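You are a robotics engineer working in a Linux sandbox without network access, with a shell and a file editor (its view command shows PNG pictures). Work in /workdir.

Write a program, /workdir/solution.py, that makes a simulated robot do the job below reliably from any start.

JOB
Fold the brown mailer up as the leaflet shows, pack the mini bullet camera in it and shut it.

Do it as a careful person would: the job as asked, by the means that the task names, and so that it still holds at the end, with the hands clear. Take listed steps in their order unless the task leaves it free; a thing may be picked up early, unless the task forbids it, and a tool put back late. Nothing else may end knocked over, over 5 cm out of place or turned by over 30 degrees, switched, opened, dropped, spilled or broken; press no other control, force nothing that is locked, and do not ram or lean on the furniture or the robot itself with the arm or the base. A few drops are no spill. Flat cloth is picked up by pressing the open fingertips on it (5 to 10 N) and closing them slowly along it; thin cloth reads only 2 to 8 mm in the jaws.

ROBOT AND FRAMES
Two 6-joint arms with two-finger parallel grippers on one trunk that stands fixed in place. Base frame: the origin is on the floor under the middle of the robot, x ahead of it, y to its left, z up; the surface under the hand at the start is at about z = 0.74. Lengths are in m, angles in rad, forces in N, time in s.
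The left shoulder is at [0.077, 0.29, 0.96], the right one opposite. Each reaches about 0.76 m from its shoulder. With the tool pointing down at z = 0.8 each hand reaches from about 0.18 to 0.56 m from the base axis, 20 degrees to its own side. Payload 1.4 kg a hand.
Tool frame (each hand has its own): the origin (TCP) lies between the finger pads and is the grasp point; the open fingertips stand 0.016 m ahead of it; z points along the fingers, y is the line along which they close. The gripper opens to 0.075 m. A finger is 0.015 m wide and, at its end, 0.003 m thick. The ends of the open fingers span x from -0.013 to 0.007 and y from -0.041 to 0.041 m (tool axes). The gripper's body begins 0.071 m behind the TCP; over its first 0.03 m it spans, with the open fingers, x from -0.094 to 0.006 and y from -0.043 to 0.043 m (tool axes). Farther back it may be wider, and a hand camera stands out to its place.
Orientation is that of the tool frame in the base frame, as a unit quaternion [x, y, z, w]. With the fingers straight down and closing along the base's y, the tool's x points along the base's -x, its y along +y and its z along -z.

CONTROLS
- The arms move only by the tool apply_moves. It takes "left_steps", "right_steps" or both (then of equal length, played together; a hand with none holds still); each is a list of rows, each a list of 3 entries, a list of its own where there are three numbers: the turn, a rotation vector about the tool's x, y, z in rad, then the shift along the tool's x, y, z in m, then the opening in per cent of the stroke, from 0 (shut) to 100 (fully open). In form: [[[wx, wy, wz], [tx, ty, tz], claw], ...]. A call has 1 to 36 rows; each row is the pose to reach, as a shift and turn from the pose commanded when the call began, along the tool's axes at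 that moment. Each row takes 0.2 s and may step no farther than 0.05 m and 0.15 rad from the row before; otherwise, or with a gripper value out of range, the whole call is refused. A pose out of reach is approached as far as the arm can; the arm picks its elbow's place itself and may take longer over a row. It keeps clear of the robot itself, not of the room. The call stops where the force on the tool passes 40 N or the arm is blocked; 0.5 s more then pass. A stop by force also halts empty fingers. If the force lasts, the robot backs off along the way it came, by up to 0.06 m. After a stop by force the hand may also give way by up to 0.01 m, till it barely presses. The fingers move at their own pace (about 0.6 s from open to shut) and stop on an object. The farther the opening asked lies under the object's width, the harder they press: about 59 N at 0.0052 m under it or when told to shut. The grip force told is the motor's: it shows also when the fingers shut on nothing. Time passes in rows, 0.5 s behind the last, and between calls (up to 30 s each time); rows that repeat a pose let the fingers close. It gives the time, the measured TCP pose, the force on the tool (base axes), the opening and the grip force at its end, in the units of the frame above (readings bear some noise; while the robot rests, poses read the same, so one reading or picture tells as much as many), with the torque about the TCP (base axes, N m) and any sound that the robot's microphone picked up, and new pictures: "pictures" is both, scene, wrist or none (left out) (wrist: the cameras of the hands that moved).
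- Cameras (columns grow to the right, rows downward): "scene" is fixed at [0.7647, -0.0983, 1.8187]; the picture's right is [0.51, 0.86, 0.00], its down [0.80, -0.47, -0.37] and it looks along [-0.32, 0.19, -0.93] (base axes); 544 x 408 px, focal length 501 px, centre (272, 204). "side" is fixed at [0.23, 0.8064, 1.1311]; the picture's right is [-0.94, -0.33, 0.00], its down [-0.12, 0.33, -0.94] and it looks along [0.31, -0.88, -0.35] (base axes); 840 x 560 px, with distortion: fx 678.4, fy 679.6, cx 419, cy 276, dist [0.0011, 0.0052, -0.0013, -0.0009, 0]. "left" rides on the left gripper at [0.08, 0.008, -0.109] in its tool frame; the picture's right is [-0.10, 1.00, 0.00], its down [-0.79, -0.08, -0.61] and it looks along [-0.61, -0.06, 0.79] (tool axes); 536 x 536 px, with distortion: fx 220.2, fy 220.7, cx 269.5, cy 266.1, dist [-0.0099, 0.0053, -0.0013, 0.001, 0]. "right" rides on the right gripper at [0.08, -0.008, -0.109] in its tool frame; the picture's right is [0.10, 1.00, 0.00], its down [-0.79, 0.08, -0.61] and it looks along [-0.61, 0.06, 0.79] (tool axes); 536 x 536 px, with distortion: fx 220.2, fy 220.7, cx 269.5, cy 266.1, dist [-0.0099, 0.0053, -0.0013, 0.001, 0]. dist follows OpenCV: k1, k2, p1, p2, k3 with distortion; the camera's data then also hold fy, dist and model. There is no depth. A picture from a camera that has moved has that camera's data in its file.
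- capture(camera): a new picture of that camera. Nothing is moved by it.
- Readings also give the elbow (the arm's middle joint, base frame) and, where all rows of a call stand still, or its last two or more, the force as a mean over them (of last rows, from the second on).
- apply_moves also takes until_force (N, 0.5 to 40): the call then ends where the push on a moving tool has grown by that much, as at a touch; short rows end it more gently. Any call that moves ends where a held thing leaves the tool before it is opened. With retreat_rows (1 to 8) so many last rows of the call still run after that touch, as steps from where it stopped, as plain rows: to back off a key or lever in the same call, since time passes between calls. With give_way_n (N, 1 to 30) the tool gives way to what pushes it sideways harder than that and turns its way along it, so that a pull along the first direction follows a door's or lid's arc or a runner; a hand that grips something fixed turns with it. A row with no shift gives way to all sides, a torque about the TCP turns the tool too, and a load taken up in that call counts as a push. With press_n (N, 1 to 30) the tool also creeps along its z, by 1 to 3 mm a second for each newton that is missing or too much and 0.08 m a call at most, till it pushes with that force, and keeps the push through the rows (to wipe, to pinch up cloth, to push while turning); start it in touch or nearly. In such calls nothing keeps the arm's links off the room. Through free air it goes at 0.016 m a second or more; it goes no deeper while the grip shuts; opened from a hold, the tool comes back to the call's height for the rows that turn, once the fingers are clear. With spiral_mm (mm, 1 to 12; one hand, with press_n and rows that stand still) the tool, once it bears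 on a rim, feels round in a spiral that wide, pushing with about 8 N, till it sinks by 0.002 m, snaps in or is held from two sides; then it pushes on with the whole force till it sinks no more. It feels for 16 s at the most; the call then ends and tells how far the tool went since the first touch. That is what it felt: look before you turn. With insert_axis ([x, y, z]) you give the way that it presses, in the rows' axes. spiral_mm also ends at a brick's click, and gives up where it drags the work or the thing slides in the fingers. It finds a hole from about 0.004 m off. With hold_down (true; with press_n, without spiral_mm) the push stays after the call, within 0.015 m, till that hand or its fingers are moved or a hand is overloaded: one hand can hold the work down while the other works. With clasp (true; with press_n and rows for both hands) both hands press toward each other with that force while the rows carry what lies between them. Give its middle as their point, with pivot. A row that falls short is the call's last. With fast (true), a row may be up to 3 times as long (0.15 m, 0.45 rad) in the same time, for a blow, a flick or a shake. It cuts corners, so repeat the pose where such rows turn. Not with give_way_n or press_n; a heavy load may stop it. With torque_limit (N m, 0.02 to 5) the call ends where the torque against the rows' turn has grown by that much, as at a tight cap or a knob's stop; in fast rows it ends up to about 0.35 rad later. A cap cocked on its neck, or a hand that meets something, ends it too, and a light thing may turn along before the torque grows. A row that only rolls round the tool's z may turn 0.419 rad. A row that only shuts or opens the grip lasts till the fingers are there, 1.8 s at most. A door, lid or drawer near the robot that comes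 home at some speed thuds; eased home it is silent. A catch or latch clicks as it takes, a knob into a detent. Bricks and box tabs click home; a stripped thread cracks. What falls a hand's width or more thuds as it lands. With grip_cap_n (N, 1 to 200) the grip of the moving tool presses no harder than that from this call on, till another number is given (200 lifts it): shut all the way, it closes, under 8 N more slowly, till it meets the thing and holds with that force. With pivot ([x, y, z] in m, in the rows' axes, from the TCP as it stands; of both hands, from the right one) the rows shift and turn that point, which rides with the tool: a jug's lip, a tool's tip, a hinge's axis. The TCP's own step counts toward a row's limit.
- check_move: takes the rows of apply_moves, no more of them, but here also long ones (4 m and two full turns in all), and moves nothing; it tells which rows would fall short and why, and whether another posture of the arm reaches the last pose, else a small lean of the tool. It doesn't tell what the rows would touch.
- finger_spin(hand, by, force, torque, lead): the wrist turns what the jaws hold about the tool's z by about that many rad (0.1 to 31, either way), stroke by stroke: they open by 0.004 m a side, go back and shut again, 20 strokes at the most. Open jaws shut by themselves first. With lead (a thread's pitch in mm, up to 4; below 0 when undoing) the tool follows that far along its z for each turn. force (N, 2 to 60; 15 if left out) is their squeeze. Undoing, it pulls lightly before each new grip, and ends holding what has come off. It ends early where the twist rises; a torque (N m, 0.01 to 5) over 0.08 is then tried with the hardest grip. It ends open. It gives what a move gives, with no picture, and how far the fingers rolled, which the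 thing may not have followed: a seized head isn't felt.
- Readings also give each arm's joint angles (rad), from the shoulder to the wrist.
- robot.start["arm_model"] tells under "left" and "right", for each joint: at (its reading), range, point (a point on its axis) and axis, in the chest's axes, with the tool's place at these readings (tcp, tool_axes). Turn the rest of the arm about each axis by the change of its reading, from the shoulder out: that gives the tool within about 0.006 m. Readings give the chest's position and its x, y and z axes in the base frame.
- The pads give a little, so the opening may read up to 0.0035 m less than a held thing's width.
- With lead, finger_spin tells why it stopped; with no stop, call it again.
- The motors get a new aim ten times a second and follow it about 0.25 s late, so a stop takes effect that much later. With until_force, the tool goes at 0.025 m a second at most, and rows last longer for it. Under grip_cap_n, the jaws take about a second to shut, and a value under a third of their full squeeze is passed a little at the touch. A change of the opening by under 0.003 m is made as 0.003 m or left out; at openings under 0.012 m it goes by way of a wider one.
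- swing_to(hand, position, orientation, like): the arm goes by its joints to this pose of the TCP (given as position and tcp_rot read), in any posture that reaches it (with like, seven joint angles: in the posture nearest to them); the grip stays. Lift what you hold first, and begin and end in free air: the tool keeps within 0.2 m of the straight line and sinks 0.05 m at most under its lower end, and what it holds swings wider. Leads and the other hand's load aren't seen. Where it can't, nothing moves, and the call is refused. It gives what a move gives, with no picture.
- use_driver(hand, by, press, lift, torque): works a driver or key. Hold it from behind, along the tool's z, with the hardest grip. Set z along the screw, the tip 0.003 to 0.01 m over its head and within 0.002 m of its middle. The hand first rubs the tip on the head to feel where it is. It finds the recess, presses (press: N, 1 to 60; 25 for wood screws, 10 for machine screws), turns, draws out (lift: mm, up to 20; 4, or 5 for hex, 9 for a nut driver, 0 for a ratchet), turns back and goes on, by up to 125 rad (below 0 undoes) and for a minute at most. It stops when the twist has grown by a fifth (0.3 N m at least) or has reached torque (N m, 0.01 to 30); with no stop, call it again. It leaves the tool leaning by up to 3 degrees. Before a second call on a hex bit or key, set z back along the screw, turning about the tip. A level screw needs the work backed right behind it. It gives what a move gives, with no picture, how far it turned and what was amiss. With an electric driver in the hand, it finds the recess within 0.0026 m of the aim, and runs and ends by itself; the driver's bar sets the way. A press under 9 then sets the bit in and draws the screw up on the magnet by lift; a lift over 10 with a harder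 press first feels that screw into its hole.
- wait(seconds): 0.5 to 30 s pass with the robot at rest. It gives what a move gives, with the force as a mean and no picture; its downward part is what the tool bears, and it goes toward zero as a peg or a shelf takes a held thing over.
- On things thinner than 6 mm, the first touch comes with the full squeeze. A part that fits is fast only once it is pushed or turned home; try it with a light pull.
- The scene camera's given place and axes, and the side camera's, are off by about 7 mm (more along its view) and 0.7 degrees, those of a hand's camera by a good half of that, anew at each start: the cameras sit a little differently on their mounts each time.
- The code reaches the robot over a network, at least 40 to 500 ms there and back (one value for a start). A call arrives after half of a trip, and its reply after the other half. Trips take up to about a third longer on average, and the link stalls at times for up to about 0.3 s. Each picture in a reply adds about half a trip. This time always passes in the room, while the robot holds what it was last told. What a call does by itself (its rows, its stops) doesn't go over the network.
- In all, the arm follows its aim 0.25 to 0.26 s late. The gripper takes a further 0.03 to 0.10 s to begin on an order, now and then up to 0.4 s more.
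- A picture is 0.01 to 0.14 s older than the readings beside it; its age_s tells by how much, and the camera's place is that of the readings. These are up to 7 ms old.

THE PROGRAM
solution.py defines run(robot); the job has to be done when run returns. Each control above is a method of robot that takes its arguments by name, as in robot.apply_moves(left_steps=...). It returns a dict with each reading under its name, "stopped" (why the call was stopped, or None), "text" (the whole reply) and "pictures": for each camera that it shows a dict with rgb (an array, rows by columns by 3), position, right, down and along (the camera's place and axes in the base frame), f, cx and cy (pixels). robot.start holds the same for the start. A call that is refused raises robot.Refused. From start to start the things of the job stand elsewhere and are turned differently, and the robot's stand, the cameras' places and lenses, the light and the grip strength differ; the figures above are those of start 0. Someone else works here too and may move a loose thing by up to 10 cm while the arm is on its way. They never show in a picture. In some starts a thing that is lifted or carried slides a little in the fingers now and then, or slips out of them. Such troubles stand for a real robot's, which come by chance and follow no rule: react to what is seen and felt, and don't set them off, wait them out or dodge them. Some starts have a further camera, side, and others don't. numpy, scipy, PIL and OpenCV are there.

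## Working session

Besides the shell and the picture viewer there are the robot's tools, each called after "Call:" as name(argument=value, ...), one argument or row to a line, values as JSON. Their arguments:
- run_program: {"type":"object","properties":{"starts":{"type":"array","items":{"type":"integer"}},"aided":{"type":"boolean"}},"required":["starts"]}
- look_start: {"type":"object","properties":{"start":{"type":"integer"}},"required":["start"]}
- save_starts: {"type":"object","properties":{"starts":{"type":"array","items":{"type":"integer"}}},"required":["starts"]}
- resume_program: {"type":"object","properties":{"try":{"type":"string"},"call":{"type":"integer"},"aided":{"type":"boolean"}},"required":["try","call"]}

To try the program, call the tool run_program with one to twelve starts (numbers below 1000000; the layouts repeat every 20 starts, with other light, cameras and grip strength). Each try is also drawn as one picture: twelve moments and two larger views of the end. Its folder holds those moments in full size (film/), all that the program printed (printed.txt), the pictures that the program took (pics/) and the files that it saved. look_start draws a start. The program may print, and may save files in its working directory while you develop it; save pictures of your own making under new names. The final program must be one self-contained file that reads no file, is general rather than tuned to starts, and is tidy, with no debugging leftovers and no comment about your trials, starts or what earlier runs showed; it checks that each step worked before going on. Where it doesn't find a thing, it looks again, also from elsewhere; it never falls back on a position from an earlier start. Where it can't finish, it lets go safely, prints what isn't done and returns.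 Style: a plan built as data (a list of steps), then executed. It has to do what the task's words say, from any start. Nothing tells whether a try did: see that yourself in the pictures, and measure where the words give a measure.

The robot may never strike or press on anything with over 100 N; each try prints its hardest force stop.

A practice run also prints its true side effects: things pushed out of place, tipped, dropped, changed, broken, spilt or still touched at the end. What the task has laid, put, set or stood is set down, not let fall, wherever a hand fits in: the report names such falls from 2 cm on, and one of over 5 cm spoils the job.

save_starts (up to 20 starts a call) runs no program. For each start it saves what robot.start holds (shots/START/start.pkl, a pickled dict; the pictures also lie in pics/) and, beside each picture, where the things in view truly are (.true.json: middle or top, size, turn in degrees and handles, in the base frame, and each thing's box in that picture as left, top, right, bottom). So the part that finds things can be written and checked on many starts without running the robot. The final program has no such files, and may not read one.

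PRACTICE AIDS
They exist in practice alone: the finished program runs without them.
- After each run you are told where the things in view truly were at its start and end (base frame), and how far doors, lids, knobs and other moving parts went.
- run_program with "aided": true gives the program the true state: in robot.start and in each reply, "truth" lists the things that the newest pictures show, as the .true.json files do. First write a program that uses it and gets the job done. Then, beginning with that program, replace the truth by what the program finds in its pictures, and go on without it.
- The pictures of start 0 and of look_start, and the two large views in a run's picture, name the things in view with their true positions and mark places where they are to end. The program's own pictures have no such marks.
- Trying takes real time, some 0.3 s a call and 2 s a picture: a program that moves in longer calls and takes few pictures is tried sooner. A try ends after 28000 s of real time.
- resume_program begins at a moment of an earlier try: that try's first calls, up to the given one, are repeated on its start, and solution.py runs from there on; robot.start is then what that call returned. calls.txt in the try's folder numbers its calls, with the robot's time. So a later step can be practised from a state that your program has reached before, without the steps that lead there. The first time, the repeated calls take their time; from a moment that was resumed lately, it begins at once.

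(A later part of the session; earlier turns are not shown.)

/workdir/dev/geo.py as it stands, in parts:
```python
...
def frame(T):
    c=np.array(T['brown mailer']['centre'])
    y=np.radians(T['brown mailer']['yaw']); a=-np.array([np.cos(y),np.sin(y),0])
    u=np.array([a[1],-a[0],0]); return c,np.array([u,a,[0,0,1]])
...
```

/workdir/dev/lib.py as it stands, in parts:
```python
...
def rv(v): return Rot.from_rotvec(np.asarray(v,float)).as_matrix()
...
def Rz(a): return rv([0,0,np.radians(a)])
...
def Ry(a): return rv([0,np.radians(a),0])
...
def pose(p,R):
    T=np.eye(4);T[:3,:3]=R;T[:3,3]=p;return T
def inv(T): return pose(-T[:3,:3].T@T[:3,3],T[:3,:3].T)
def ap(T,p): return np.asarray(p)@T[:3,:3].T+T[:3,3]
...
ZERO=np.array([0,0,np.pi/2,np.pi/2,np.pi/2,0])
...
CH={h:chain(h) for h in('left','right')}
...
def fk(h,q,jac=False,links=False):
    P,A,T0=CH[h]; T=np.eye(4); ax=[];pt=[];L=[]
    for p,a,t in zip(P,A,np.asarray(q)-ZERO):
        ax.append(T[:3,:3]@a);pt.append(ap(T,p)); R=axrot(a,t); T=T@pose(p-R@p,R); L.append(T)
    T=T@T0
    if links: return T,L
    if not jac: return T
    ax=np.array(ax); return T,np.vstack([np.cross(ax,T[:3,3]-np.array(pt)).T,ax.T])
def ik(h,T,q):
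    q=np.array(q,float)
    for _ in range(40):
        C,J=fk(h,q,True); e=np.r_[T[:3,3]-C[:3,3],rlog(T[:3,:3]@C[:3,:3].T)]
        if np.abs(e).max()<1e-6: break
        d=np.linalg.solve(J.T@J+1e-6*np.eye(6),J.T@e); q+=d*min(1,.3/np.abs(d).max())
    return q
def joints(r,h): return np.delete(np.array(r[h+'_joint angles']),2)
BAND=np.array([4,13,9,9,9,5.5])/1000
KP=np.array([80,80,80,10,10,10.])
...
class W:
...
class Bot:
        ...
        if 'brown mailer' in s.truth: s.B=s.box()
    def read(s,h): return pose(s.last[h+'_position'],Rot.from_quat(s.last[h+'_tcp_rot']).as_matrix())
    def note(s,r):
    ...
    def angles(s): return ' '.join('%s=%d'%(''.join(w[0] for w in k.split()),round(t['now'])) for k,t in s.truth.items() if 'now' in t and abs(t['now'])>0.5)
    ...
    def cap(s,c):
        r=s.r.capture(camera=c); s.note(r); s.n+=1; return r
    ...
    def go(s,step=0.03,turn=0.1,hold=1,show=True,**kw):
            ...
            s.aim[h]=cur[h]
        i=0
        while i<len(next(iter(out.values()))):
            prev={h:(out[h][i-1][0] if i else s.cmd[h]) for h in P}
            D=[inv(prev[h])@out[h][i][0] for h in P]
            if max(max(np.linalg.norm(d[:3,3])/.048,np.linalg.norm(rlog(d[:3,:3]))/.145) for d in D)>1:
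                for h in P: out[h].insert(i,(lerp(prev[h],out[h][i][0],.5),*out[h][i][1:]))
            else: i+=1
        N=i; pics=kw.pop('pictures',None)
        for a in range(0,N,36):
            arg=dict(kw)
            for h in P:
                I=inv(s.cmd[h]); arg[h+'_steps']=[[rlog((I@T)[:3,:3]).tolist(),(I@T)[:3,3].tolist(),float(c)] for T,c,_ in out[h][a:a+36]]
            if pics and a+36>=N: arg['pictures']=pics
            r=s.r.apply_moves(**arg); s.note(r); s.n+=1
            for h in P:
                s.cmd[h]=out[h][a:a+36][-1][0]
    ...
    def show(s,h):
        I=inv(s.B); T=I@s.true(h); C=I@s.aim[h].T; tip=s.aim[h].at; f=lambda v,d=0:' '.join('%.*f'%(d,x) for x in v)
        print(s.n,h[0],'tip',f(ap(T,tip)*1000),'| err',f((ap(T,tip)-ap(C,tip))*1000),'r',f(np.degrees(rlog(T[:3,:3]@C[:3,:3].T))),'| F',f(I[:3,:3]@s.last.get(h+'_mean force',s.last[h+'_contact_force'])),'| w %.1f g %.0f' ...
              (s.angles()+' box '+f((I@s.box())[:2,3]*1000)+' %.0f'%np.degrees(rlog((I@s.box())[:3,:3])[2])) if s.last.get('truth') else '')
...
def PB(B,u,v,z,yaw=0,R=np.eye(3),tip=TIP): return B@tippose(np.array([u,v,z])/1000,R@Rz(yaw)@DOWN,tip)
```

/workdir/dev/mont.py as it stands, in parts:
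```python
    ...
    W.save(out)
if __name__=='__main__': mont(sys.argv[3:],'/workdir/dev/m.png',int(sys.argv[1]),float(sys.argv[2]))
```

Call:
resume_program(
  try="019_start0",
  call=33,
  aided=true,
)

```text
start 0: the program ran to its end; ended at 104 s after 7 calls; force stops 0; side effects: mailer is still touched; picture: runs/022_start0/film.png
truly, at the start (base frame, m): brown mailer middle [0.401, 0.1, 0.741], turned -80.0 degrees; mini bullet camera middle [0.537, -0.235, 0.761], turned 145.0 degrees; brown mailer inside top [0.405, 0.101, 0.743], turned -80.0 degrees; brown mailer front wall middle [0.319, 0.086, 0.741], turned to 0.0 degrees (shut 90.0, open 0.0); brown mailer left front ear middle [0.301, 0.199, 0.741], turned to -0.0 degrees (shut 90.0, open 0.0); brown mailer left outer wall middle [0.38, 0.221, 0.741], turned to -0.0 degrees (shut 90.0, open 0.0); brown mailer right front ear middle [0.339, -0.025, 0.741], turned to -0.0 degrees (shut 90.0, open 0.0); brown mailer left wall top middle [0.375, 0.253, 0.741], turned to 0.0 degrees (shut 90.0, open 0.0); brown mailer back wall middle [0.483, 0.114, 0.741], turned to -0.0 degrees (shut 90.0, open 0.0); brown mailer left inner wall middle [0.369, 0.284, 0.741], turned to 0.0 degrees (shut 90.0, open 0.0); brown mailer right outer wall middle [0.421, -0.02, 0.741], turned to -0.0 degrees (shut 90.0, open 0.0); brown mailer left back ear middle [0.462, 0.226, 0.741], turned to 0.0 degrees (shut 90.0, open 0.0); brown mailer right wall top middle [0.427, -0.052, 0.741], turned to 0.0 degrees (shut 90.0, open 0.0); brown mailer right back ear middle [0.5, 0.002, 0.741], turned to 0.0 degrees (shut 90.0, open 0.0); brown mailer right inner wall middle [0.432, -0.084, 0.741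], turned to 0.0 degrees (shut 90.0, open 0.0); brown mailer lid middle [0.563, 0.128, 0.741], turned to -0.0 degrees (shut 90.0, open 0.0)
truly, at the end (base frame, m): brown mailer middle [0.404, 0.104, 0.741], turned -88.0 degrees; mini bullet camera middle [0.537, -0.235, 0.761], turned 145.0 degrees; brown mailer inside top [0.408, 0.104, 0.743], turned -88.0 degrees; brown mailer left front ear middle [0.32, 0.215, 0.75], turned to 0.5 degrees (shut 90.0, open 0.0); brown mailer right outer wall middle [0.408, -0.019, 0.742], turned to 0.1 degrees (shut 90.0, open 0.0); brown mailer right back ear middle [0.49, -0.007, 0.742], turned to 0.1 degrees (shut 90.0, open 0.0); brown mailer front wall middle [0.323, 0.101, 0.75], turned to 18.1 degrees (shut 90.0, open 0.0); brown mailer back wall middle [0.487, 0.107, 0.742], turned to 0.0 degrees (shut 90.0, open 0.0); brown mailer right wall top middle [0.409, -0.051, 0.742], turned to -0.0 degrees (shut 90.0, open 0.0); brown mailer left outer wall middle [0.4, 0.226, 0.742], turned to 0.0 degrees (shut 90.0, open 0.0); brown mailer right front ear middle [0.328, -0.012, 0.75], turned to 0.1 degrees (shut 90.0, open 0.0); brown mailer left wall top middle [0.399, 0.259, 0.742], turned to -0.0 degrees (shut 90.0, open 0.0); brown mailer right inner wall middle [0.41, -0.083, 0.742], turned to -0.0 degrees (shut 90.0, open 0.0); brown mailer left inner wall middle [0.398, 0.29, 0.742], turned to -0.0 degrees (shut 90.0, open 0.0); brown mailer right lid wing middle [0.573, 0.006, 0.742], turned to 0.0 degrees (shut 90.0, open 0.0); brown mailer lid middle [0.569, 0.109, 0.742], turned to -0.0 degrees (shut 90.0, open 0.0)
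truly, parts that move: brown mailer front wall turns from 90 (shut) to 0 (open) degrees: 0 at the start, 0 to 56.2 on the way, 18.1 at the end; brown mailer left front ear turns from 90 (shut) to 0 (open) degrees: -0 at the start, -0 to 0.5 on the way, 0.5 at the end; brown mailer left outer wall turns from 90 (shut) to 0 (open) degrees: -0 at the start, -0 to 0.1 on the way, 0 at the end; brown mailer right front ear turns from 90 (shut) to 0 (open) degrees: -0 at the start, -0 to 0.1 on the way, 0.1 at the end; brown mailer left wall top turns from 90 (shut) to 0 (open) degrees: 0 at the start, 0 to 0 on the way, -0 at the end; brown mailer back wall turns from 90 (shut) to 0 (open) degrees: -0 at the start, -0 to -0 on the way, 0 at the end; brown mailer left inner wall turns from 90 (shut) to 0 (open) degrees: 0 at the start, 0 to 0 on the way, -0 at the end; brown mailer right outer wall turns from 90 (shut) to 0 (open) degrees: -0 at the start, -0 to 0.1 on the way, 0.1 at the end
35 l tip -80 65 22 | err 1 -1 -1 r -0 -0 -0 | F 0 1 1 | w 0.0 g 31 fw=36 box 0 0 0
36 l tip -62 65 34 | err -2 -1 -1 r 0 -0 0 | F -3 1 1 | w 0.0 g 31 fw=44 box 0 0 0
37 l tip -86 67 11 | err -1 1 -4 r -0 0 -0 | F 1 0 3 | w 0.0 g 31 fw=18 box 0 0 0
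38 l tip -61 66 35 | err -1 -0 -0 r -0 0 0 | F -3 1 1 | w 0.0 g 31 fw=37 box 0 0 0
39 l tip -90 67 -1 | err -1 1 -4 r -1 1 -0 | F 1 0 12 | w 0.0 g 31  box 0 0 0
40 l tip -60 65 32 | err -0 -1 -3 r -0 0 0 | F -3 2 0 | w 0.0 g 31 fw=18 box 0 0 0
```

```bash
cd /workdir
cat > dev/sim.py <<'E'
"""Offline stand-in for the robot and the mailer, built from measurements."""
import numpy as np, mujoco, cv2, pickle
exec(open('/workdir/dev/lib.py').read())
TH=2.8
def panels():
    P=[('floor',None,None,None,0,[(-54,-93.3),(54,-93.3),(54,93.3),(-54,93.3)]),
       ('front wall','floor',(-54,0),(0,1),180,[(-54,-90),(-54,90),(-112,90),(-112,-90)]),
       ('back wall','floor',(54,0),(0,-1),180,[(54,-90),(54,90),(112,90),(112,-90)]),
       ('lid','back wall',(112,0),(0,-1),164,[(112,-82),(112,82),(216.6,82),(216.6,-82)]),
       ('tuck flap','lid',(216.6,0),(0,-1),156,[(216.6,78),(250,77),(262,72),(267.5,60),(267.5,-60),(262,-72),(250,-77),(216.6,-78)])]
    for n,s in(('left',1),('right',-1)):
        m=lambda L:[(u,v*s) for u,v in L]
        for e,t in(('front',-1),('back',1)):
            P.append((f'{n} {e} ear',e+' wall',(83*t,90*s),(s,0),53,m([(57*t,90),(110*t,90),(110*t,113),(95*t,138),(60*t,138),(57*t,135)])))
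        P+=[(n+' outer wall','floor',(0,93.3*s),(s,0),110,m([(-55,93.3),(55,93.3),(55,151.3),(-55,151.3)])),
            (n+' wall top',n+' outer wall',(0,151.3*s),(s,0),102,m([(-51,151.3),(51,151.3),(51,158),(-51,158)])),
            (n+' inner wall',n+' wall top',(0,158*s),(s,0),102,m([(-51,158),(51,158),(48,213),(-48,213)])),
            (n+' lid wing','lid',(162,82*s),(s,0),96,m([(114,82),(120,101),(136,119),(160,131),(193,131),(210,82)]))]
    return P
PAN=panels()
def f(v): return ' '.join('%.6g'%x for x in np.ravel(v))
def build(B,mu,thick):
    A=[];ch={}
    for p in PAN: ch.setdefault(p[1],[]).append(p)
    def body(p):
        n,par,piv,ax,L,poly=p; V=[(u/1e3,v/1e3,z/1e3) for u,v in poly for z in(0,TH)]
        A.append(f'<mesh name="{n}" vertex="{f(V)}"/>')
        j='<freejoint/>' if par is None else f'<joint name="{n}" pos="{f([piv[0]/1e3,piv[1]/1e3,TH/2e3])}" axis="{f([*ax,0])}" range="-3.1 3.1" stiffness="1" damping="{.00004*L}" armature="2e-5"/>'
        at='' if par else f'pos="{f(B[:3,3])}" quat="{f(np.roll(Rot.from_matrix(B[:3,:3]).as_quat(),1))}"'
        return f'<body name="{n}" {at}>{j}<geom name="{n}" type="mesh" mesh="{n}" density="170" rgba=".8 .6 .35 1"/>'+''.join(body(c) for c in ch.get(n,[]))+'</body>'
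    box=body(PAN[0]); arms='';act='';eq=''
    for s in(1,-1):
        V=[(x,s*y,z) for x,z,t in[(.005,.016,.003),(-.009,.016,.003),(-.06,-.071,thick),(.006,-.071,thick)] for y in(0,t)]
        A.append(f'<mesh name="fin{s}" vertex="{f(V)}"/>')
    for h in('left','right'):
        P,Ax,T0=CH[h]; x=''; b=2 if h=='left' else 4
        G=f'contype="{b}" conaffinity="{7-b}" rgba=".3 .3 .35 1" mass="0"'
        geo=['',f'<geom type="capsule" size=".035" fromto="{f([*P[1],*P[2]])}" {G}/>',f'<geom type="capsule" size=".03" fromto="{f([*(P[2]+[.03,0,.06]),*P[3]])}" {G}/>',f'<geom type="capsule" size=".033" fromto="{f([*P[3],*(P[4]-[.02,0,0])])}" {G}/>','','']
        for j in range(6):
            x+=f'<body name="{h}{j}" gravcomp="1"><inertial pos="{f(P[min(j+1,5)] if j<5 else P[5]-[0,0,.04])}" mass="{[.2,1.2,.9,.45,.35,.5][j]}" diaginertia=".001 .001 .001"/><joint name="{h}{j}" pos="{f(P[j])}" axis="{f(Ax[j])}" ref="{ZERO[j]}" armature="{.032 if j<3 else .0018}" frictionloss="{BAND[j]*KP[j]}" solreffriction=".004 1" solimpfriction=".999 .9999 .001"/>'+geo[j]
            act+=f'<position joint="{h}{j}" kp="{KP[j]}" kv="{5 if j<3 else 1}"/>'
        x+=f'<body name="{h} hand" pos="{f(T0[:3,3])}" quat="0 0 1 0"><geom name="{h} body" type="box" pos="-.044 0 -.086" size=".05 .043 .015" {G}/><geom name="{h} motor" type="cylinder" size=".034" fromto="-.044 0 -.1 -.044 0 -.16" {G}/><geom name="{h} stalk" type="capsule" size=".006" fromto="-.02 0 -.12 .08 0 -.12" {G}/><geom name="{h} cam" type="sphere" size=".018" pos=".088 0 -.118" {G}/>'
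        for s in(1,-1):
            x+=f'<body gravcomp="1"><inertial pos="0 0 0" mass=".05" diaginertia="1e-5 1e-5 1e-5"/><joint name="{h}f{s}" type="slide" axis="0 {s} 0" range="0 .0375" armature=".5"/><geom name="{h} finger{"A" if s>0 else "B"}" type="mesh" mesh="fin{s}" friction="{mu}" {G}/></body>'
        arms+=x+'</body>'*7
        act+=f'<position joint="{h}f1" kp="45000" kv="300" forcerange="-118 118"/>'; eq+=f'<joint joint1="{h}f1" joint2="{h}f-1" solref=".004 1"/>'
    return f'''<mujoco><compiler angle="radian"/><option timestep=".001" integrator="implicitfast" cone="elliptic" impratio="10"><flag multiccd="enable"/></option>
<default><geom friction=".5" solref=".004 1" solimp=".98 .999 .0005" contype="1" conaffinity="7"/></default><asset>{''.join(A)}</asset>
<worldbody><geom name="table" type="plane" pos="0 0 .74" size="2 2 .1" rgba=".9 .9 .85 1"/><geom name="platform" type="box" pos="0 0 .855" size=".16 .45 .035" contype="1" conaffinity="1" rgba=".2 .2 .2 1"/>{box}{arms}</worldbody><actuator>{act}</actuator><equality>{eq}</equality></mujoco>'''
class Sim:
    class Refused(Exception): pass
    def __init__(s,B,sets={},mu=1.,keep=.63,k=2.2,thick=.006,err=np.eye(4)):
        s.m=m=mujoco.MjModel.from_xml_string(build(B,mu,thick)); s.d=d=mujoco.MjData(m); s.keep=keep; s.err=err
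        s.names=[p[0] for p in PAN[1:]]; s.j=np.array([m.joint(n).id for n in s.names]); s.a=m.jnt_qposadr[s.j]; s.k=np.array([p[4] for p in PAN[1:]])*k/1e3
        x=np.radians([sets.get(n,0) for n in s.names]); d.qpos[s.a]=x; s.rest=x/1.12; s.anch=x+s.rest*.04
        m.jnt_stiffness[s.j]=4*s.k; s.cmd={}; s.q={}; s.claw={}; s.cap={}; s.shots=[]; s.lock={}
        s.qa={h:[m.joint(f'{h}{j}').qposadr[0] for j in range(6)] for h in CH}
        for i,h in enumerate(CH):
            s.q[h]=np.array([.3,.265,1.524,1.347,1.559,.3]); s.cmd[h]=fk(h,s.q[h]); d.qpos[s.qa[h]]=s.q[h]; d.ctrl[7*i:7*i+7]=[*s.q[h],.0375]; s.claw[h]=100; s.cap[h]=59
            for t in(1,-1): d.joint(f'{h}f{t}').qpos=.0375
        s.run(.3,{h:s.q[h] for h in CH}); s.start=s.reply()
    def run(s,t,goal):
        m,d=s.m,s.d; n=int(round(t/.005)); y=np.radians(17.2)
        for i in range(n):
            for k,h in enumerate(CH):
                q=s.q[h]+(goal[h]-s.q[h])*(i+1)/n; d.ctrl[7*k:7*k+6]+=(q-d.ctrl[7*k:7*k+6])*.05
                v=.0002 if s.cap[h]<59 else .0003; c=d.ctrl[7*k+6]; now=d.joint(h+'f1').qpos[0]
                d.ctrl[7*k+6]=max(c+np.clip((s.claw[h]*.000375 if s.claw[h]>0 else -.003)-c,-v,v),now-s.cap[h]*2/45000)
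            x=d.qpos[s.a]; s.rest=np.minimum(np.maximum(s.rest,s.keep*(x-y)/1.12),np.maximum((x+1.07*y)/.88,x+y)); b=np.abs(s.rest)*.04+1e-4
            s.anch=np.clip(s.anch,x-b,x+b); m.qpos_spring[s.a]=(s.rest+3*s.anch)/4
            for h in CH:
                ids=[s.names.index(f'{h} {n}') for n in('outer wall','wall top','inner wall')]; a=x[ids]
                e=np.array([93.3,1.4])+sum(L*np.array([np.cos(t),np.sin(t)]) for L,t in zip((58,6.7,55),np.cumsum(a)))
                if abs(e[0]-86.6)<2 and e[1]<6: s.lock[h]=1
                if h in s.lock: m.qpos_spring[s.a[ids]]=np.pi/2; m.jnt_stiffness[s.j[ids]]=10
            mujoco.mj_step(m,d,5)
        s.q=dict(goal)
    def apply_moves(s,left_steps=None,right_steps=None,grip_cap_n=None,pictures=None):
        S={h:r for h,r in(('left',left_steps),('right',right_steps)) if r}; C=dict(s.cmd)
        for h in S:
            if grip_cap_n: s.cap[h]=min(59,grip_cap_n)
        for i in range(len(next(iter(S.values())))):
            g=dict(s.q)
            for h in S:
                w,t,c=S[h][i]; s.cmd[h]=C[h]@pose(t,rv(w)); g[h]=ik(h,s.cmd[h],s.q[h]); s.claw[h]=c
            s.run(.2,g); s.watch()
        s.run(.7,s.q); return s.reply()
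    bad=()
    def watch(s):
        for a,b,F,p in s.contacts():
            if any(k in a+b for k in('body','motor','stalk','cam','platform','?')) or(a[:4]!=b[:4] and 'finger' in a and 'finger' in b): s.bad=tuple({*s.bad,a+'/'+b})
    def contacts(s):
        o=[];F=np.zeros(6)
        for i,c in enumerate(s.d.contact):
            mujoco.mj_contactForce(s.m,s.d,i,F)
            if F[0]>.02: o.append((s.m.geom(c.geom1).name or '?',s.m.geom(c.geom2).name or '?',c.frame.reshape(3,3).T@F[:3],c.pos.copy()))
        return o
    def box(s): b=s.d.body('floor'); return pose(b.xpos,b.xmat.reshape(3,3))
    def touch(s):
        I=inv(s.box()); D={}
        for a,b,F,p in s.contacts():
            if a=='table' and 'finger' not in b: continue
            D.setdefault((a,b),[]).append((F,p))
        sh=lambda n:''.join(w[0] for w in n.split())+(n[-1] if 'finger' in n else '')
        return '; '.join('%s>%s @%s F%s'%(sh(a),sh(b),f(np.round(ap(I,np.mean([p for F,p in v],0))*1e3)),f(np.round(I[:3,:3]@sum(F for F,p in v),1)+0)) for(a,b),v in D.items())
    def reply(s):
        r={'t':s.d.time,'stopped':None,'text':'','pictures':{}}
        for k,h in enumerate(CH):
            q=s.d.qpos[s.qa[h]]; T,J=fk(h,q,True); F=-np.linalg.solve(J.T,KP*(s.q[h]-q))
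            r.update({h+'_position':T[:3,3],h+'_tcp_rot':Rot.from_matrix(T[:3,:3]).as_quat(),h+'_joint angles':np.insert(q,2,0),h+'_width':2*s.d.joint(h+'f1').qpos[0],h+'_grip_force':max(0,-s.d.actuator_force[7*k+6]/2),h+'_contact_force':F[:3],h+'_ft_torque':F[3:]})
        B=s.box()@s.err; r['truth']=[{'name':'brown mailer','centre':B[:3,3],'yaw':np.degrees(np.arctan2(B[1,0],B[0,0]))-90}]+[{'name':n,'now':np.degrees(s.d.qpos[a])} for n,a in zip(s.names,s.a)]
        if s.bad: r['text']='HIT '+' '.join(s.bad); s.bad=()
        return r
    def capture(s,camera): return s.reply()
    def wait(s,seconds): s.run(min(seconds,1),s.q); return s.reply()
    def snap(s,az=200,el=25,at=(0,0,60),span=.42,n=300):
        B=s.box(); c=ap(B,np.array(at)/1e3); a,e=np.radians([az,el]); back=B[:3,:3]@[np.cos(a)*np.cos(e),np.sin(a)*np.cos(e),np.sin(e)]; D=1.5
        r=np.cross([0,0,1],back); r/=np.linalg.norm(r); dn=np.cross(r,back); g=(np.arange(n)-n/2)/n*span/D; X,Y=np.meshgrid(g,g)
        V=(-back+X[...,None]*r+Y[...,None]*dn).reshape(-1,3); ids=np.zeros(n*n,'i4'); dist=np.zeros(n*n); N=np.zeros(n*n*3)
        s.m.geom_group[s.m.geom('platform').id]=1
        mujoco.mj_multiRay(s.m,s.d,c+back*D,V.ravel(),np.array([1,0,0,0,0,0],'u1'),1,-1,ids,dist,N,n*n,10.)
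        im=s.m.geom_rgba[ids,:3]*(.55+.45*np.abs(N.reshape(-1,3)@(.5*back+[0,0,.6]+.3*r)))[:,None]; im[ids<0]=1; im=im.reshape(n,n,3); I=ids.reshape(n,n)
        im[(I!=np.roll(I,1,0))|(I!=np.roll(I,1,1))]*=.4; s.shots.append((np.clip(im,0,1)*255).astype('u1')[...,::-1])
    def sheet(s,cols=4):
        S=s.shots+[s.shots[0]*0]*(-len(s.shots)%min(cols,len(s.shots))); cv2.imwrite('/workdir/dev/m.png',np.vstack([np.hstack(S[i:i+cols]) for i in range(0,len(S),cols)]))
E
cat > /tmp/t1.py <<'E'
exec(open('/workdir/dev/sim.py').read())
import time;t0=time.time()
S=Sim(pose([.401,.1,.74],Rz(10))); b=Bot(S)
P=lambda *a,**k:PB(b.B,*a,**k)
A=lambda w:np.array([-.003,w/2000,.016])
Q=lambda u,z,l,w:P(u,45,z,-90,Ry(l),A(w))
b.go(left=[Q(-46,60,-2.2,75),Q(-46,12,-2.2,75)])
b.go(left=W(Q(-46,3,-2.2,75),None,[0,0,-14],[-.003,.01,.016]),step=.005,hold=3); S.snap(100)
b.go(left=W(None,0,[0,0,-14],[-.003,.01,.016]),hold=7,grip_cap_n=10); print(S.touch())
w=b.last['left_width']*1000; u=-46-(75-w)/2
for l in (4,18,34):
    b.go(left=W(Q(u,3,l,w),0,[0,0,-18],A(w)),turn=.05,hold=2); print(S.touch())
S.snap(100)
b.go(left=W(None,100,[0,0,-18],A(w)),hold=4); S.snap(200); S.sheet(); print(time.time()-t0)
E
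python3 /tmp/t1.py
```

```text
NOTE ['']
1 l tip -84 46 10 | err -1 1 -1 r 0 0 -0 | F 1 0 3 | w 75.0 g 0  box -0 0 -0
NOTE ['']
2 l tip -76 49 2 | err -3 4 -0 r 1 0 -0 | F -0 0 18 | w 75.0 g 0  box 0 -0 -0
NOTE ['']
3 l tip -76 49 2 | err -2 4 -0 r 1 -0 0 | F -1 0 18 | w 60.9 g 10  box -4 0 0
f>lfA @-51 43 3 F8.4 -0.2 18; fw>lfB @-112 50 0 F-11.7 0 -0.1
NOTE ['']
4 l tip -56 49 3 | err -3 4 -0 r 1 1 0 | F -5 5 20 | w 59.1 g 10 fw=7 box -4 0 0
f>lfA @-50 43 3 F10.4 0.2 18.3; fw>lfB @-112 50 8 F-10.9 0.3 0.3
NOTE ['']
5 l tip -57 49 3 | err -4 4 -0 r 1 1 0 | F -7 5 20 | w 56.2 g 10 fw=21 box -4 0 0
f>lfA @-52 43 3 F13.1 -0.8 15.4; fw>lfB @-108 50 22 F-14.3 1.5 3
NOTE ['']
6 l tip -58 49 3 | err -5 4 -0 r 1 1 -0 | F -9 5 19 | w 53.7 g 10 fw=35 box -4 0 0
fw>lfA @-57 43 5 F13.8 0.6 11.9; fw>lfB @-101 43 36 F-14.9 0.1 5.5
NOTE ['']
7 l tip -66 48 9 | err -13 3 6 r 1 3 1 | F -5 2 20 | w 74.5 g 0 fw=10 box -4 0 0
4.011112928390503
```

```bash
cd /workdir; mkdir -p src; cat > src/a_core.py <<'E'
"""Fold a roll-end mailer from its flat blank, pack the bullet camera and shut the lid.

Lengths are in mm, forces in N and angles in degrees unless a name says otherwise; joint angles are in rad.
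The mailer's frame lies under the middle of its floor: u toward the lid, v to the left, z up.
"""
from dataclasses import dataclass, field, replace

import cv2
import numpy as np
from scipy.spatial.transform import Rotation

# ---------------------------------------------------------------- geometry

TABLE_Z = 740.0
SIDES = {'left': 1, 'right': -1}
OTHER = {'left': 'right', 'right': 'left'}


class Trouble(Exception):
    """A step did not go as planned."""


def sin(degrees):
    return np.sin(np.radians(degrees))


def cos(degrees):
    return np.cos(np.radians(degrees))


def atan(y, x):
    return np.degrees(np.arctan2(y, x))


def rigid(position=(0, 0, 0), axes=np.eye(3)):
    frame = np.eye(4)
    frame[:3, :3], frame[:3, 3] = axes, position
    return frame


def shift(x=0.0, y=0.0, z=0.0):
    return rigid((x, y, z))


def turn(x=0.0, y=0.0, z=0.0):
    """The frame turned by this rotation vector."""
    return rigid(axes=cv2.Rodrigues(np.radians([x, y, z], dtype=float))[0])


def inverse(frame):
    return rigid(-frame[:3, :3].T @ frame[:3, 3], frame[:3, :3].T)


def place(frame, points):
    return np.asarray(points, float) @ frame[:3, :3].T + frame[:3, 3]


def rotvec(frame):
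    return Rotation.from_matrix(frame[:3, :3]).as_rotvec(degrees=True)


def heading(frame):
    return atan(frame[1, 0], frame[0, 0])


def gap(a, b):
    """Distance and angle between two frames."""
    step = inverse(a) @ b
    return np.linalg.norm(step[:3, 3]), np.linalg.norm(rotvec(step))


def between(a, b, part):
    step = inverse(a) @ b
    return a @ shift(*part * step[:3, 3]) @ turn(*part * rotvec(step))


# ---------------------------------------------------------------- the mailer

CARD = 2.8


@dataclass
class Panel:
    parent: str
    crease: np.ndarray      # on the flat blank: x toward the panel, y along the crease, z out of the inner face
    outline: np.ndarray     # (u, v) on the flat blank


def cut_pattern():
    def panel(parent, u, v, direction, outline):
        return Panel(parent, shift(u, v, CARD / 2) @ turn(z=direction), np.array(outline, float))

    def mirrored(half):
        return half + [(u, -v) for u, v in half[::-1]]

    panels = {
        'floor': panel(None, 0, 0, 0, mirrored([(-54, 93.3), (54, 93.3)])),
        'front wall': panel('floor', -54, 0, 180, mirrored([(-112, 90), (-54, 90)])),
        'back wall': panel('floor', 54, 0, 0, mirrored([(54, 90), (112, 90)])),
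        'lid': panel('back wall', 112, 0, 0, mirrored([(112, 82), (216.6, 82)])),
        'tuck flap': panel('lid', 216.6, 0, 0, mirrored([(216.6, 78), (250, 77), (262, 72), (267.5, 60)])),
    }
    ear = [(57, 90), (110, 90), (110, 113), (95, 138), (60, 138), (57, 135)]
    for side, s in SIDES.items():
        for name, parent, u, v, outline in [
            ('front ear', 'front wall', -83.5, 90, [(-u, v) for u, v in ear]),
            ('back ear', 'back wall', 83.5, 90, ear),
            ('outer wall', 'floor', 0, 93.3, [(-55, 93.3), (55, 93.3), (55, 151.3), (-55, 151.3)]),
            ('wall top', f'{side} outer wall', 0, 151.3, [(-51, 151.3), (51, 151.3), (51, 158), (-51, 158)]),
            ('inner wall', f'{side} wall top', 0, 158, [(-51, 158), (51, 158), (48, 213), (-48, 213)]),
            ('lid wing', 'lid', 162, 82, [(114, 82), (120, 101), (136, 119), (160, 131), (193, 131), (210, 82)]),
        ]:
            panels[f'{side} {name}'] = panel(parent, u, s * v, s * 90, [(a, s * b) for a, b in outline])
    return panels


PANELS = cut_pattern()


@dataclass
class Mailer:
    frame: np.ndarray
    angles: dict = field(default_factory=lambda: dict.fromkeys(PANELS, 0.0))

    def carried(self, name):
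        """Takes points of the flat blank to where this panel has carried them, in the base frame."""
        panel = PANELS[name]
        if panel.parent is None:
            return self.frame
        return self.crease(name) @ turn(y=-self.angles[name]) @ inverse(panel.crease)

    def crease(self, name):
        return self.carried(PANELS[name].parent) @ PANELS[name].crease

    def folded(self, angles):
        return Mailer(self.frame, {**self.angles, **angles})


# ---------------------------------------------------------------- the arms

DOWN = rigid(axes=np.diag([-1.0, 1.0, -1.0]))
TIP = np.array([-2.0, 0.0, 16.0])
WRIST = np.array([-44.0, 0.0, -166.3])
STROKE = 75.0
ZERO = np.array([0, 0, 1, 1, 1, 0]) * np.pi / 2
LOWER = np.array([-2.583, -1.535, 0.4, -1.535, 0.035, -2.059])
UPPER = np.array([3.019, 2.059, 3.054, 1.535, 3.106, 2.059])
STIFFNESS = np.array([80, 80, 80, 10, 10, 10]) * 1000.0     # N mm / rad
DEAD_BAND = np.array([4, 13, 9, 9, 9, 5.5]) / 1000


def forward(side, joints):
    """The tool's frame and its Jacobian."""
    s = SIDES[side]
    points = [(60, 919), (80, 960), (80, 1224), (325, 1284), (325, 1210), (325, 1210)]
    axes = [(0, 0, -s), (0, 1, 0), (0, 1, 0), (0, 1, 0), (s, 0, 0), (0, 0, s)]
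    frame, lines = np.eye(4), []
    for (x, z), axis, angle in zip(points, np.array(axes), np.degrees(joints - ZERO)):
        lines.append((place(frame, (x, 300 * s, z)), frame[:3, :3] @ axis))
        frame = frame @ shift(x, 300 * s, z) @ turn(*axis * angle) @ shift(-x, -300 * s, -z)
    tool = frame @ shift(281, 300 * s, 1043.7) @ DOWN
    points, axes = np.swapaxes(lines, 0, 1)
    return tool, np.vstack([np.cross(axes, tool[:3, 3] - points).T, axes.T])


def backward(side, tool):
    """The joint angles for a tool frame; the elbow's is out of its range where the arm is too short."""
    s = SIDES[side]
    x, y, z = place(tool, WRIST) - (60, 300 * s, 960)
    azimuth = np.arctan2(y, x)
    m = turn(z=-np.degrees(azimuth)) @ tool @ DOWN
    pitch, lean, roll = np.arctan2(m[0, 2], m[2, 2]), -np.arcsin(m[1, 2]), np.arctan2(m[1, 0], m[1, 1])
    out, up = np.hypot(x, y) - 20 + 74 * np.sin(pitch), z + 74 * np.cos(pitch)
    upper, fore, crank = 264, np.hypot(245, 60), np.arctan2(245, 60)
    bend = np.arccos(np.clip((out ** 2 + up ** 2 - upper ** 2 - fore ** 2) / (2 * upper * fore), -1, 1))
    shoulder = np.arctan2(out, up) - np.arctan2(fore * np.sin(bend), upper + fore * np.cos(bend))
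    return ZERO + (-s * azimuth, shoulder, bend - crank, pitch - shoulder - bend + crank, s * lean, s * roll)


def margin(joints):
    return min((joints - LOWER).min(), (UPPER - joints).min())


@dataclass
class Aim:
    """Where a hand truly is to be, how far open, and what it presses with there (base axes)."""
    tool: np.ndarray
    width: float = 0.0
    force: np.ndarray = field(default_factory=lambda: np.zeros(3))
    moment: np.ndarray = field(default_factory=lambda: np.zeros(3))     # about the TCP, N mm

    def toward(self, other, part):
        mixed = [a + part * (b - a) for a, b in
                 [(self.width, other.width), (self.force, other.force), (self.moment, other.moment)]]
        return Aim(between(self.tool, other.tool, part), *mixed)

    def moved(self, x=0.0, y=0.0, z=0.0):
        return Aim(shift(x, y, z) @ self.tool, self.width)

    def drawn_back(self, distance):
        return Aim(self.tool @ shift(z=-distance), self.width)

    def opened(self, width):
        return replace(self, width=width)


def aim(frame, point, attitude, width=0.0, finger=0, force=(0, 0, 0), moment=(0, 0, 0)):
    """Puts the middle of the fingertips, or the tip of the finger on that side of the tool's y, on a point.

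    All is given in `frame`; `attitude` turns the hand from pointing down that frame's z.
    """
    tip = TIP + (0, finger * width / 2, 0)
    tool = frame @ shift(*point) @ attitude @ DOWN @ shift(*-tip)
    force = frame[:3, :3] @ force
    return Aim(tool, width, force, frame[:3, :3] @ moment + np.cross(tool[:3, :3] @ tip, force))


def motor_joints(side, goal, offsets=0.0):
    """The joint angles that reach an aim, and how far beyond them the soft joints must be told to go."""
    joints = backward(side, goal.tool)
    return joints - offsets, forward(side, joints)[1].T @ np.r_[goal.force, goal.moment] / STIFFNESS


def reach_margin(side, path):
    return min(margin(sum(motor_joints(side, goal))) for goal in path)


def read_tool(reading, side):
    return rigid(np.multiply(reading[f'{side}_position'], 1000), Rotation.from_quat(reading[f'{side}_tcp_rot']).as_matrix())


class Arm:
    """Turns aims into commands: it allows for the joints' offsets, softness and friction."""

    def __init__(self, side, reading):
        self.side = side
        self.offsets = np.zeros(6)      # true minus read joint angles
        self.commanded = read_tool(reading, side)
        self.joints = backward(side, self.commanded)
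        self.drag = np.zeros(6)         # the way each joint last moved
        self.aim = Aim(self.commanded, reading[f'{side}_width'] * 1000)

    def command_for(self, goal):
        joints, give = motor_joints(self.side, goal, self.offsets)
        self.drag = np.clip(self.drag + (joints - self.joints) / 0.002, -1, 1)
        self.joints, self.aim = joints, goal
        return forward(self.side, np.clip(joints + give + DEAD_BAND * self.drag, LOWER + 0.004, UPPER - 0.004))[0]

    def row(self, command, width):
        step = inverse(self.commanded) @ command
        return [np.radians(rotvec(step)).tolist(), (step[:3, 3] / 1000).tolist(), float(np.clip(100 * width / STROKE, 0, 100))]


class Arms:
    def __init__(self, robot):
        self.robot = robot
        self.reading = robot.start
        self.arm = {side: Arm(side, robot.start) for side in SIDES}

    def width(self, side):
        return self.reading[f'{side}_width'] * 1000

    def tool(self, side):
        """Where the tool truly is, as far as the readings tell."""
        return forward(side, backward(side, read_tool(self.reading, side)) + self.arm[side].offsets)[0]

    def move(self, side, path, pace=20.0, rest=1, grip=None):
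        """Takes a hand through a list of aims, at about `pace` mm a row."""
        arm = self.arm[side]
        goals, last = [], arm.aim
        for goal in path:
            distance, angle = gap(last.tool, goal.tool)
            count = int(np.ceil(max(distance / pace, angle / (2 + pace / 5), np.linalg.norm(goal.force - last.force) / 4,
                                    abs(goal.width - last.width) / (2 * pace), 1)))
            goals += [last.toward(goal, (i + 1) / count) for i in range(count)]
            last = goal
        if reach_margin(side, goals) < -0.12:
            raise Trouble(f'the {side} arm cannot reach')
        rows, command = [], arm.commanded
        for goal in goals + [last] * rest:
            start, command = command, arm.command_for(goal)
            distance, angle = gap(start, command)
            count = int(np.ceil(max(distance / 47, angle / 8.3, 1)))
            rows += [(between(start, command, (i + 1) / count), goal.width) for i in range(count)]
        for first in range(0, len(rows), 36):
            part = rows[first:first + 36]
            options = {f'{side}_steps': [arm.row(*row) for row in part]}
            if grip:
                options['grip_cap_n'] = grip
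            self.reading = self.robot.apply_moves(**options)
            arm.commanded = part[-1][0]
            if self.reading['stopped'] or 'out of reach' in self.reading['text']:
                raise Trouble(f'the {side} arm was stopped: {self.reading["stopped"] or self.reading["text"]}')

    def travel(self, side, goal, clearance=0.0):
        """Goes to an aim through free air, by the joints, with the fingertips at least that high on the way."""
        here = self.arm[side].aim
        ends = [backward(side, end.tool) for end in (here, goal)]
        distance, angle = gap(here.tool, goal.tool)
        count = int(np.ceil(max(distance / 40, np.abs(ends[1] - ends[0]).max() / 0.12, 2)))
        path = []
        for part in np.arange(1, count) / count:
            tool = forward(side, ends[0] + part * (ends[1] - ends[0]))[0]
            floor = max(TABLE_Z + clearance, min(place(end.tool, TIP)[2] for end in (here, goal)))
            path.append(Aim(shift(z=max(0, floor - place(tool, TIP)[2])) @ tool, goal.width))
        self.move(side, path + [goal], pace=45)
E
cat > dev/h.py <<'E'
"""Harness: loads src/*.py into one namespace with the stand-in."""
import sys,copy,pickle,glob,time,numpy as np
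SIMNS={}; exec(open('/workdir/dev/sim.py').read(),SIMNS)
for _f in sorted(glob.glob('/workdir/src/*.py')): exec(compile(open(_f).read(),_f,'exec'),globals())
exec(open('/workdir/dev/truthjob.py').read())
def start(x,y,yaw,sets={},**kw):
    S=SIMNS['Sim'](SIMNS['pose']([x/1e3,y/1e3,.74],SIMNS['Rz'](yaw)),sets,**kw); return S,TruthJob(S)
E
cat > dev/truthjob.py <<'E'
def short(n): return ''.join(w[0] for w in n.split())
def fmt(v,d=0): return ' '.join('%.*f'%(d,x) for x in np.ravel(v)).replace('-0 ','0 ')
class TruthJob(Job):
    def __init__(s,robot):
        s.arms=Arms(robot); s.robot=robot; s.mailer=Mailer(np.eye(4)); s.sim=hasattr(robot,'touch'); s.verbose=True; s.take(robot.start)
        if s.sim:
            mv=s.arms.move
            def move(*a,**k):
                mv(*a,**k)
                if s.arms.reading['text']: print('   !!',s.arms.reading['text'])
            s.arms.move=move
    def take(s,r):
        for t in r['truth']:
            n=t['name'].replace('brown mailer ','')
            if n=='brown mailer': s.mailer.frame=shift(*np.multiply(t['centre'][:2],1000),TABLE_Z)@turn(z=t['yaw']+90)
            elif 'now' in t: s.mailer.angles[n]=t['now']
            elif 'camera' in n: s.item=t
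    def look(s,side,*a,**k): s.take(s.robot.capture(camera=side))
    def say(s,side,label='',snap=None):
        s.look(side); a=s.arms; I=inverse(s.mailer.frame); T=I@a.tool(side); C=I@a.arm[side].aim.tool; r=a.reading
        print(label,'| tip',fmt(place(T,TIP)),'err',fmt(place(T,TIP)-place(C,TIP)),'| F',fmt(I[:3,:3]@r.get(side+'_mean force',r[side+'_contact_force'])),'w %.0f g %.0f |'%(a.width(side),r[side+'_grip_force']),
              ' '.join('%s=%.0f'%(short(n),v) for n,v in s.mailer.angles.items() if abs(v)>.7),'| box',fmt([*s.mailer.frame[:2,3],heading(s.mailer.frame)]))
        if s.sim and s.verbose and s.robot.touch(): print('      ',s.robot.touch())
        if s.sim and snap is not None: s.robot.snap(*snap)
E
cat > src/d_steps.py <<'E'
# ---------------------------------------------------------------- pinch strokes on a flap that lies on the table

def pinch(crease, stance, inset, lean, width, press=0.0, lift=0.0):
    """One fingertip stands `inset` inside the crease; the hand leans from over it, away from the flap."""
    along, flip, tilt = stance
    return aim(crease, (-inset, along, CARD / 2 + lift), turn(y=-lean) @ turn(x=tilt) @ turn(z=90 * flip),
               width, flip, (0, 0, -press))


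def jaw_for(length, angle, inset, lean):
    """The opening at which the outer finger just touches a flap that stands at this angle."""
    if angle - lean < 90:
        return (length * cos(angle) + inset) * cos(lean) + length * sin(angle) * sin(lean) + CARD / 2 * sin(angle - lean)
    return inset * sin(angle) / sin(angle - lean) + CARD / 2


class Job:
    def stroke(self, side, name, length, stance, lean, goal, press=20):
        arms, angle = self.arms, self.mailer.angles[name]
        crease = self.mailer.crease(name)
        inset = min(0.9 * length, STROKE - 6 - length * cos(angle))
        level = -2.2 if angle < 5 else 1
        high = 15 + length * sin(angle)
        arms.travel(side, pinch(crease, stance, inset, level, STROKE, lift=high))
        arms.move(side, [pinch(crease, stance, inset, level, STROKE, lift=6), pinch(crease, stance, inset, level, STROKE, press)], pace=10)
        self.say(side, 'land')
        if angle < 58:
            width = jaw_for(length, angle, inset, level)
            arms.move(side, [pinch(crease, stance, inset, level, width, press).opened(width - 8)], rest=3, grip=10)
            self.say(side, 'shut')
            depth, path = length * sin(angle - level), []
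            for now in np.linspace(angle, 130, 40):
                x, z = length * cos(now) + inset, length * sin(now)
                width = np.sqrt(max(x * x + z * z - depth * depth, 1))
                tilt = atan(z, x) - atan(depth, width)
                if tilt > lean or now - tilt > 62:
                    break
                path.append(pinch(crease, stance, inset, tilt, width, press).opened(width - 8))
                angle, level = now, tilt
            arms.move(side, path[2::3] + path[-1:])
            self.say(side, 'rolled %.0f' % angle)
        if angle - level > 52:
            goal = min(goal, 90 + lean + np.degrees(np.arcsin((inset - 2) * cos(lean) / length)))
            path = []
            for now in np.linspace(angle, goal, 9)[1:]:
                tilt = np.clip(now - 62, level, lean)
                while jaw_for(length, now, inset, tilt) > STROKE:
                    tilt -= 1
                path.append(pinch(crease, stance, inset, tilt, jaw_for(length, now, inset, tilt), press + 5))
            arms.move(side, path, pace=5, rest=2, grip=30)
            self.say(side, 'pressed %.0f' % goal, (90, 5, (-54, 45, 40), .2))
            level = tilt
        arms.move(side, [pinch(crease, stance, inset, level, STROKE, 8), pinch(crease, stance, inset, 0, STROKE, 4),
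                         pinch(crease, stance, inset, 0, STROKE, lift=length + 12)])
        self.say(side, 'free')
E
cat > /tmp/t2.py <<'E'
exec(open('/workdir/dev/h.py').read())
rs=np.random.default_rng(0)
for s in SIDES:
    q=rs.uniform(-.4,.4,6)+[.3,.8,1.2,1,1.5,0]; print(np.abs(backward(s,forward(s,q)[0])-q).max(), np.abs(forward(s,q)[0][:3,3]-1000*SIMNS['fk'](s,q)[:3,3]).max())
S,J=start(401,100,10)
for i in range(5):
    J.stroke('left','front wall',58,(-45,1,0),36,168)
    if J.mailer.angles['front wall']>88: break
S.sheet()
E
python3 /tmp/t2.py
```

```text
1.3322676295501878e-15 3.410605131648481e-13
1.5543122344752192e-15 1.1368683772161603e-13
land | tip -85 49 2 err -4 4 0 | F 0 1 25 w 75 g 0 |  | box 401 100 10
       f>lfA @-47 42 3 F-0.5 0.5 21.3
shut | tip -80 49 2 err -3 4 0 | F -5 4 23 w 63 g 10 | fw=1 | box 401 100 10
       f>lfA @-48 42 3 F9.3 0.1 21.1; fw>lfB @-112 45 1 F-9.9 0.1 -0.2
rolled 43 | tip -74 49 22 err -4 4 -0 | F -9 5 21 w 59 g 3 | fw=41 | box 401 100 10
       f>lfA @-48 42 3 F7.5 0.7 16.4; fw>lfB @-98 42 39 F-8.6 0.1 3
free | tip -80 45 74 err 0 -1 1 | F 1 1 -3 w 75 g 0 | fw=15 | box 401 100 10
land | tip -83 47 4 err -5 2 1 | F -1 0 25 w 75 g 0 | fw=15 | box 401 100 10
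       f>lfA @-43 40 3 F-0.6 0.6 21.7
shut | tip -79 47 4 err -3 2 0 | F -5 5 23 w 63 g 10 | fw=16 | box 401 100 10
       f>lfA @-44 40 3 F10 0.2 18.8; fw>lfB @-110 44 16 F-10.4 0.2 2.2
rolled 56 | tip -73 47 21 err -6 2 -0 | F -9 5 21 w 57 g 3 | fw=53 | box 401 100 10
       f>lfA @-48 40 3 F7.3 -0.1 14.8; fw>lfB @-90 43 47 F-8.9 0.7 4.6
free | tip -78 45 74 err 0 -1 1 | F 1 1 -3 w 75 g 0 | fw=23 | box 401 100 10
land | tip -81 47 4 err -5 2 1 | F -1 0 25 w 75 g 0 | fw=23 | box 401 100 10
       f>lfA @-41 40 3 F-0.6 0.5 21.6
shut | tip -76 47 4 err -3 2 0 | F -5 5 23 w 63 g 10 | fw=24 | box 401 100 10
       f>lfA @-42 40 3 F10 0.3 17.1; fw>lfB @-108 41 24 F-10.2 0.2 3.6
rolled 67 | tip -71 47 21 err -7 2 0 | F -10 5 21 w 54 g 4 | fw=64 | box 401 100 10
       f>lfA @-47 40 3 F6.8 0 13.6; fw>lfB @-81 41 53 F-8.5 0.5 5.9
free | tip -76 45 74 err 0 -1 1 | F 1 1 -3 w 75 g 0 | fw=29 | box 401 100 10
land | tip -78 47 4 err -5 2 1 | F -1 0 25 w 75 g 0 | fw=29 | box 401 100 10
       f>lfA @-38 40 3 F-0.6 0.6 21.6
shut | tip -74 47 4 err -3 2 0 | F -5 5 23 w 63 g 10 | fw=30 | box 401 100 10
       f>lfA @-39 40 3 F10 0.4 15.9; fw>lfB @-105 40 30 F-10.1 0.2 4.9
rolled 76 | tip -69 47 20 err -7 2 0 | F -10 5 21 w 51 g 4 | fw=71 | box 403 100 10
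       f>lfA @-46 40 3 F6.4 0.2 12; fw>lfB @-74 39 56 F-8.3 0.4 7.2
free | tip -75 45 74 err 0 -1 1 | F 1 1 -3 w 75 g 0 | fw=34 | box 403 100 10
land | tip -76 47 4 err -5 2 1 | F -1 0 25 w 75 g 0 | fw=34 | box 403 100 10
       f>lfA @-35 40 3 F-0.6 0.5 21.6
shut | tip -71 47 4 err -3 2 0 | F -5 5 23 w 63 g 10 | fw=35 | box 403 100 10
       f>lfA @-37 40 3 F10 0.4 14.9; fw>lfB @-102 38 34 F-10 0.2 5.8
rolled 83 | tip -71 47 19 err -9 1 0 | F -11 5 21 w 48 g 4 | fw=72 | box 409 101 10
       f>lfA @-49 40 3 F5.1 0.1 11.4; fw>lfB @-73 38 56 F-7.1 0.2 7.7
free | tip -76 45 74 err 0 -1 1 | F 0 1 -3 w 75 g 0 | fw=38 | box 409 101 10Traceback (most recent call last):
  File "/tmp/t2.py", line 9, in <module>
    S.sheet()
    ~~~~~~~^^
  File "<string>", line 125, in sheet
IndexError: list index out of range
```

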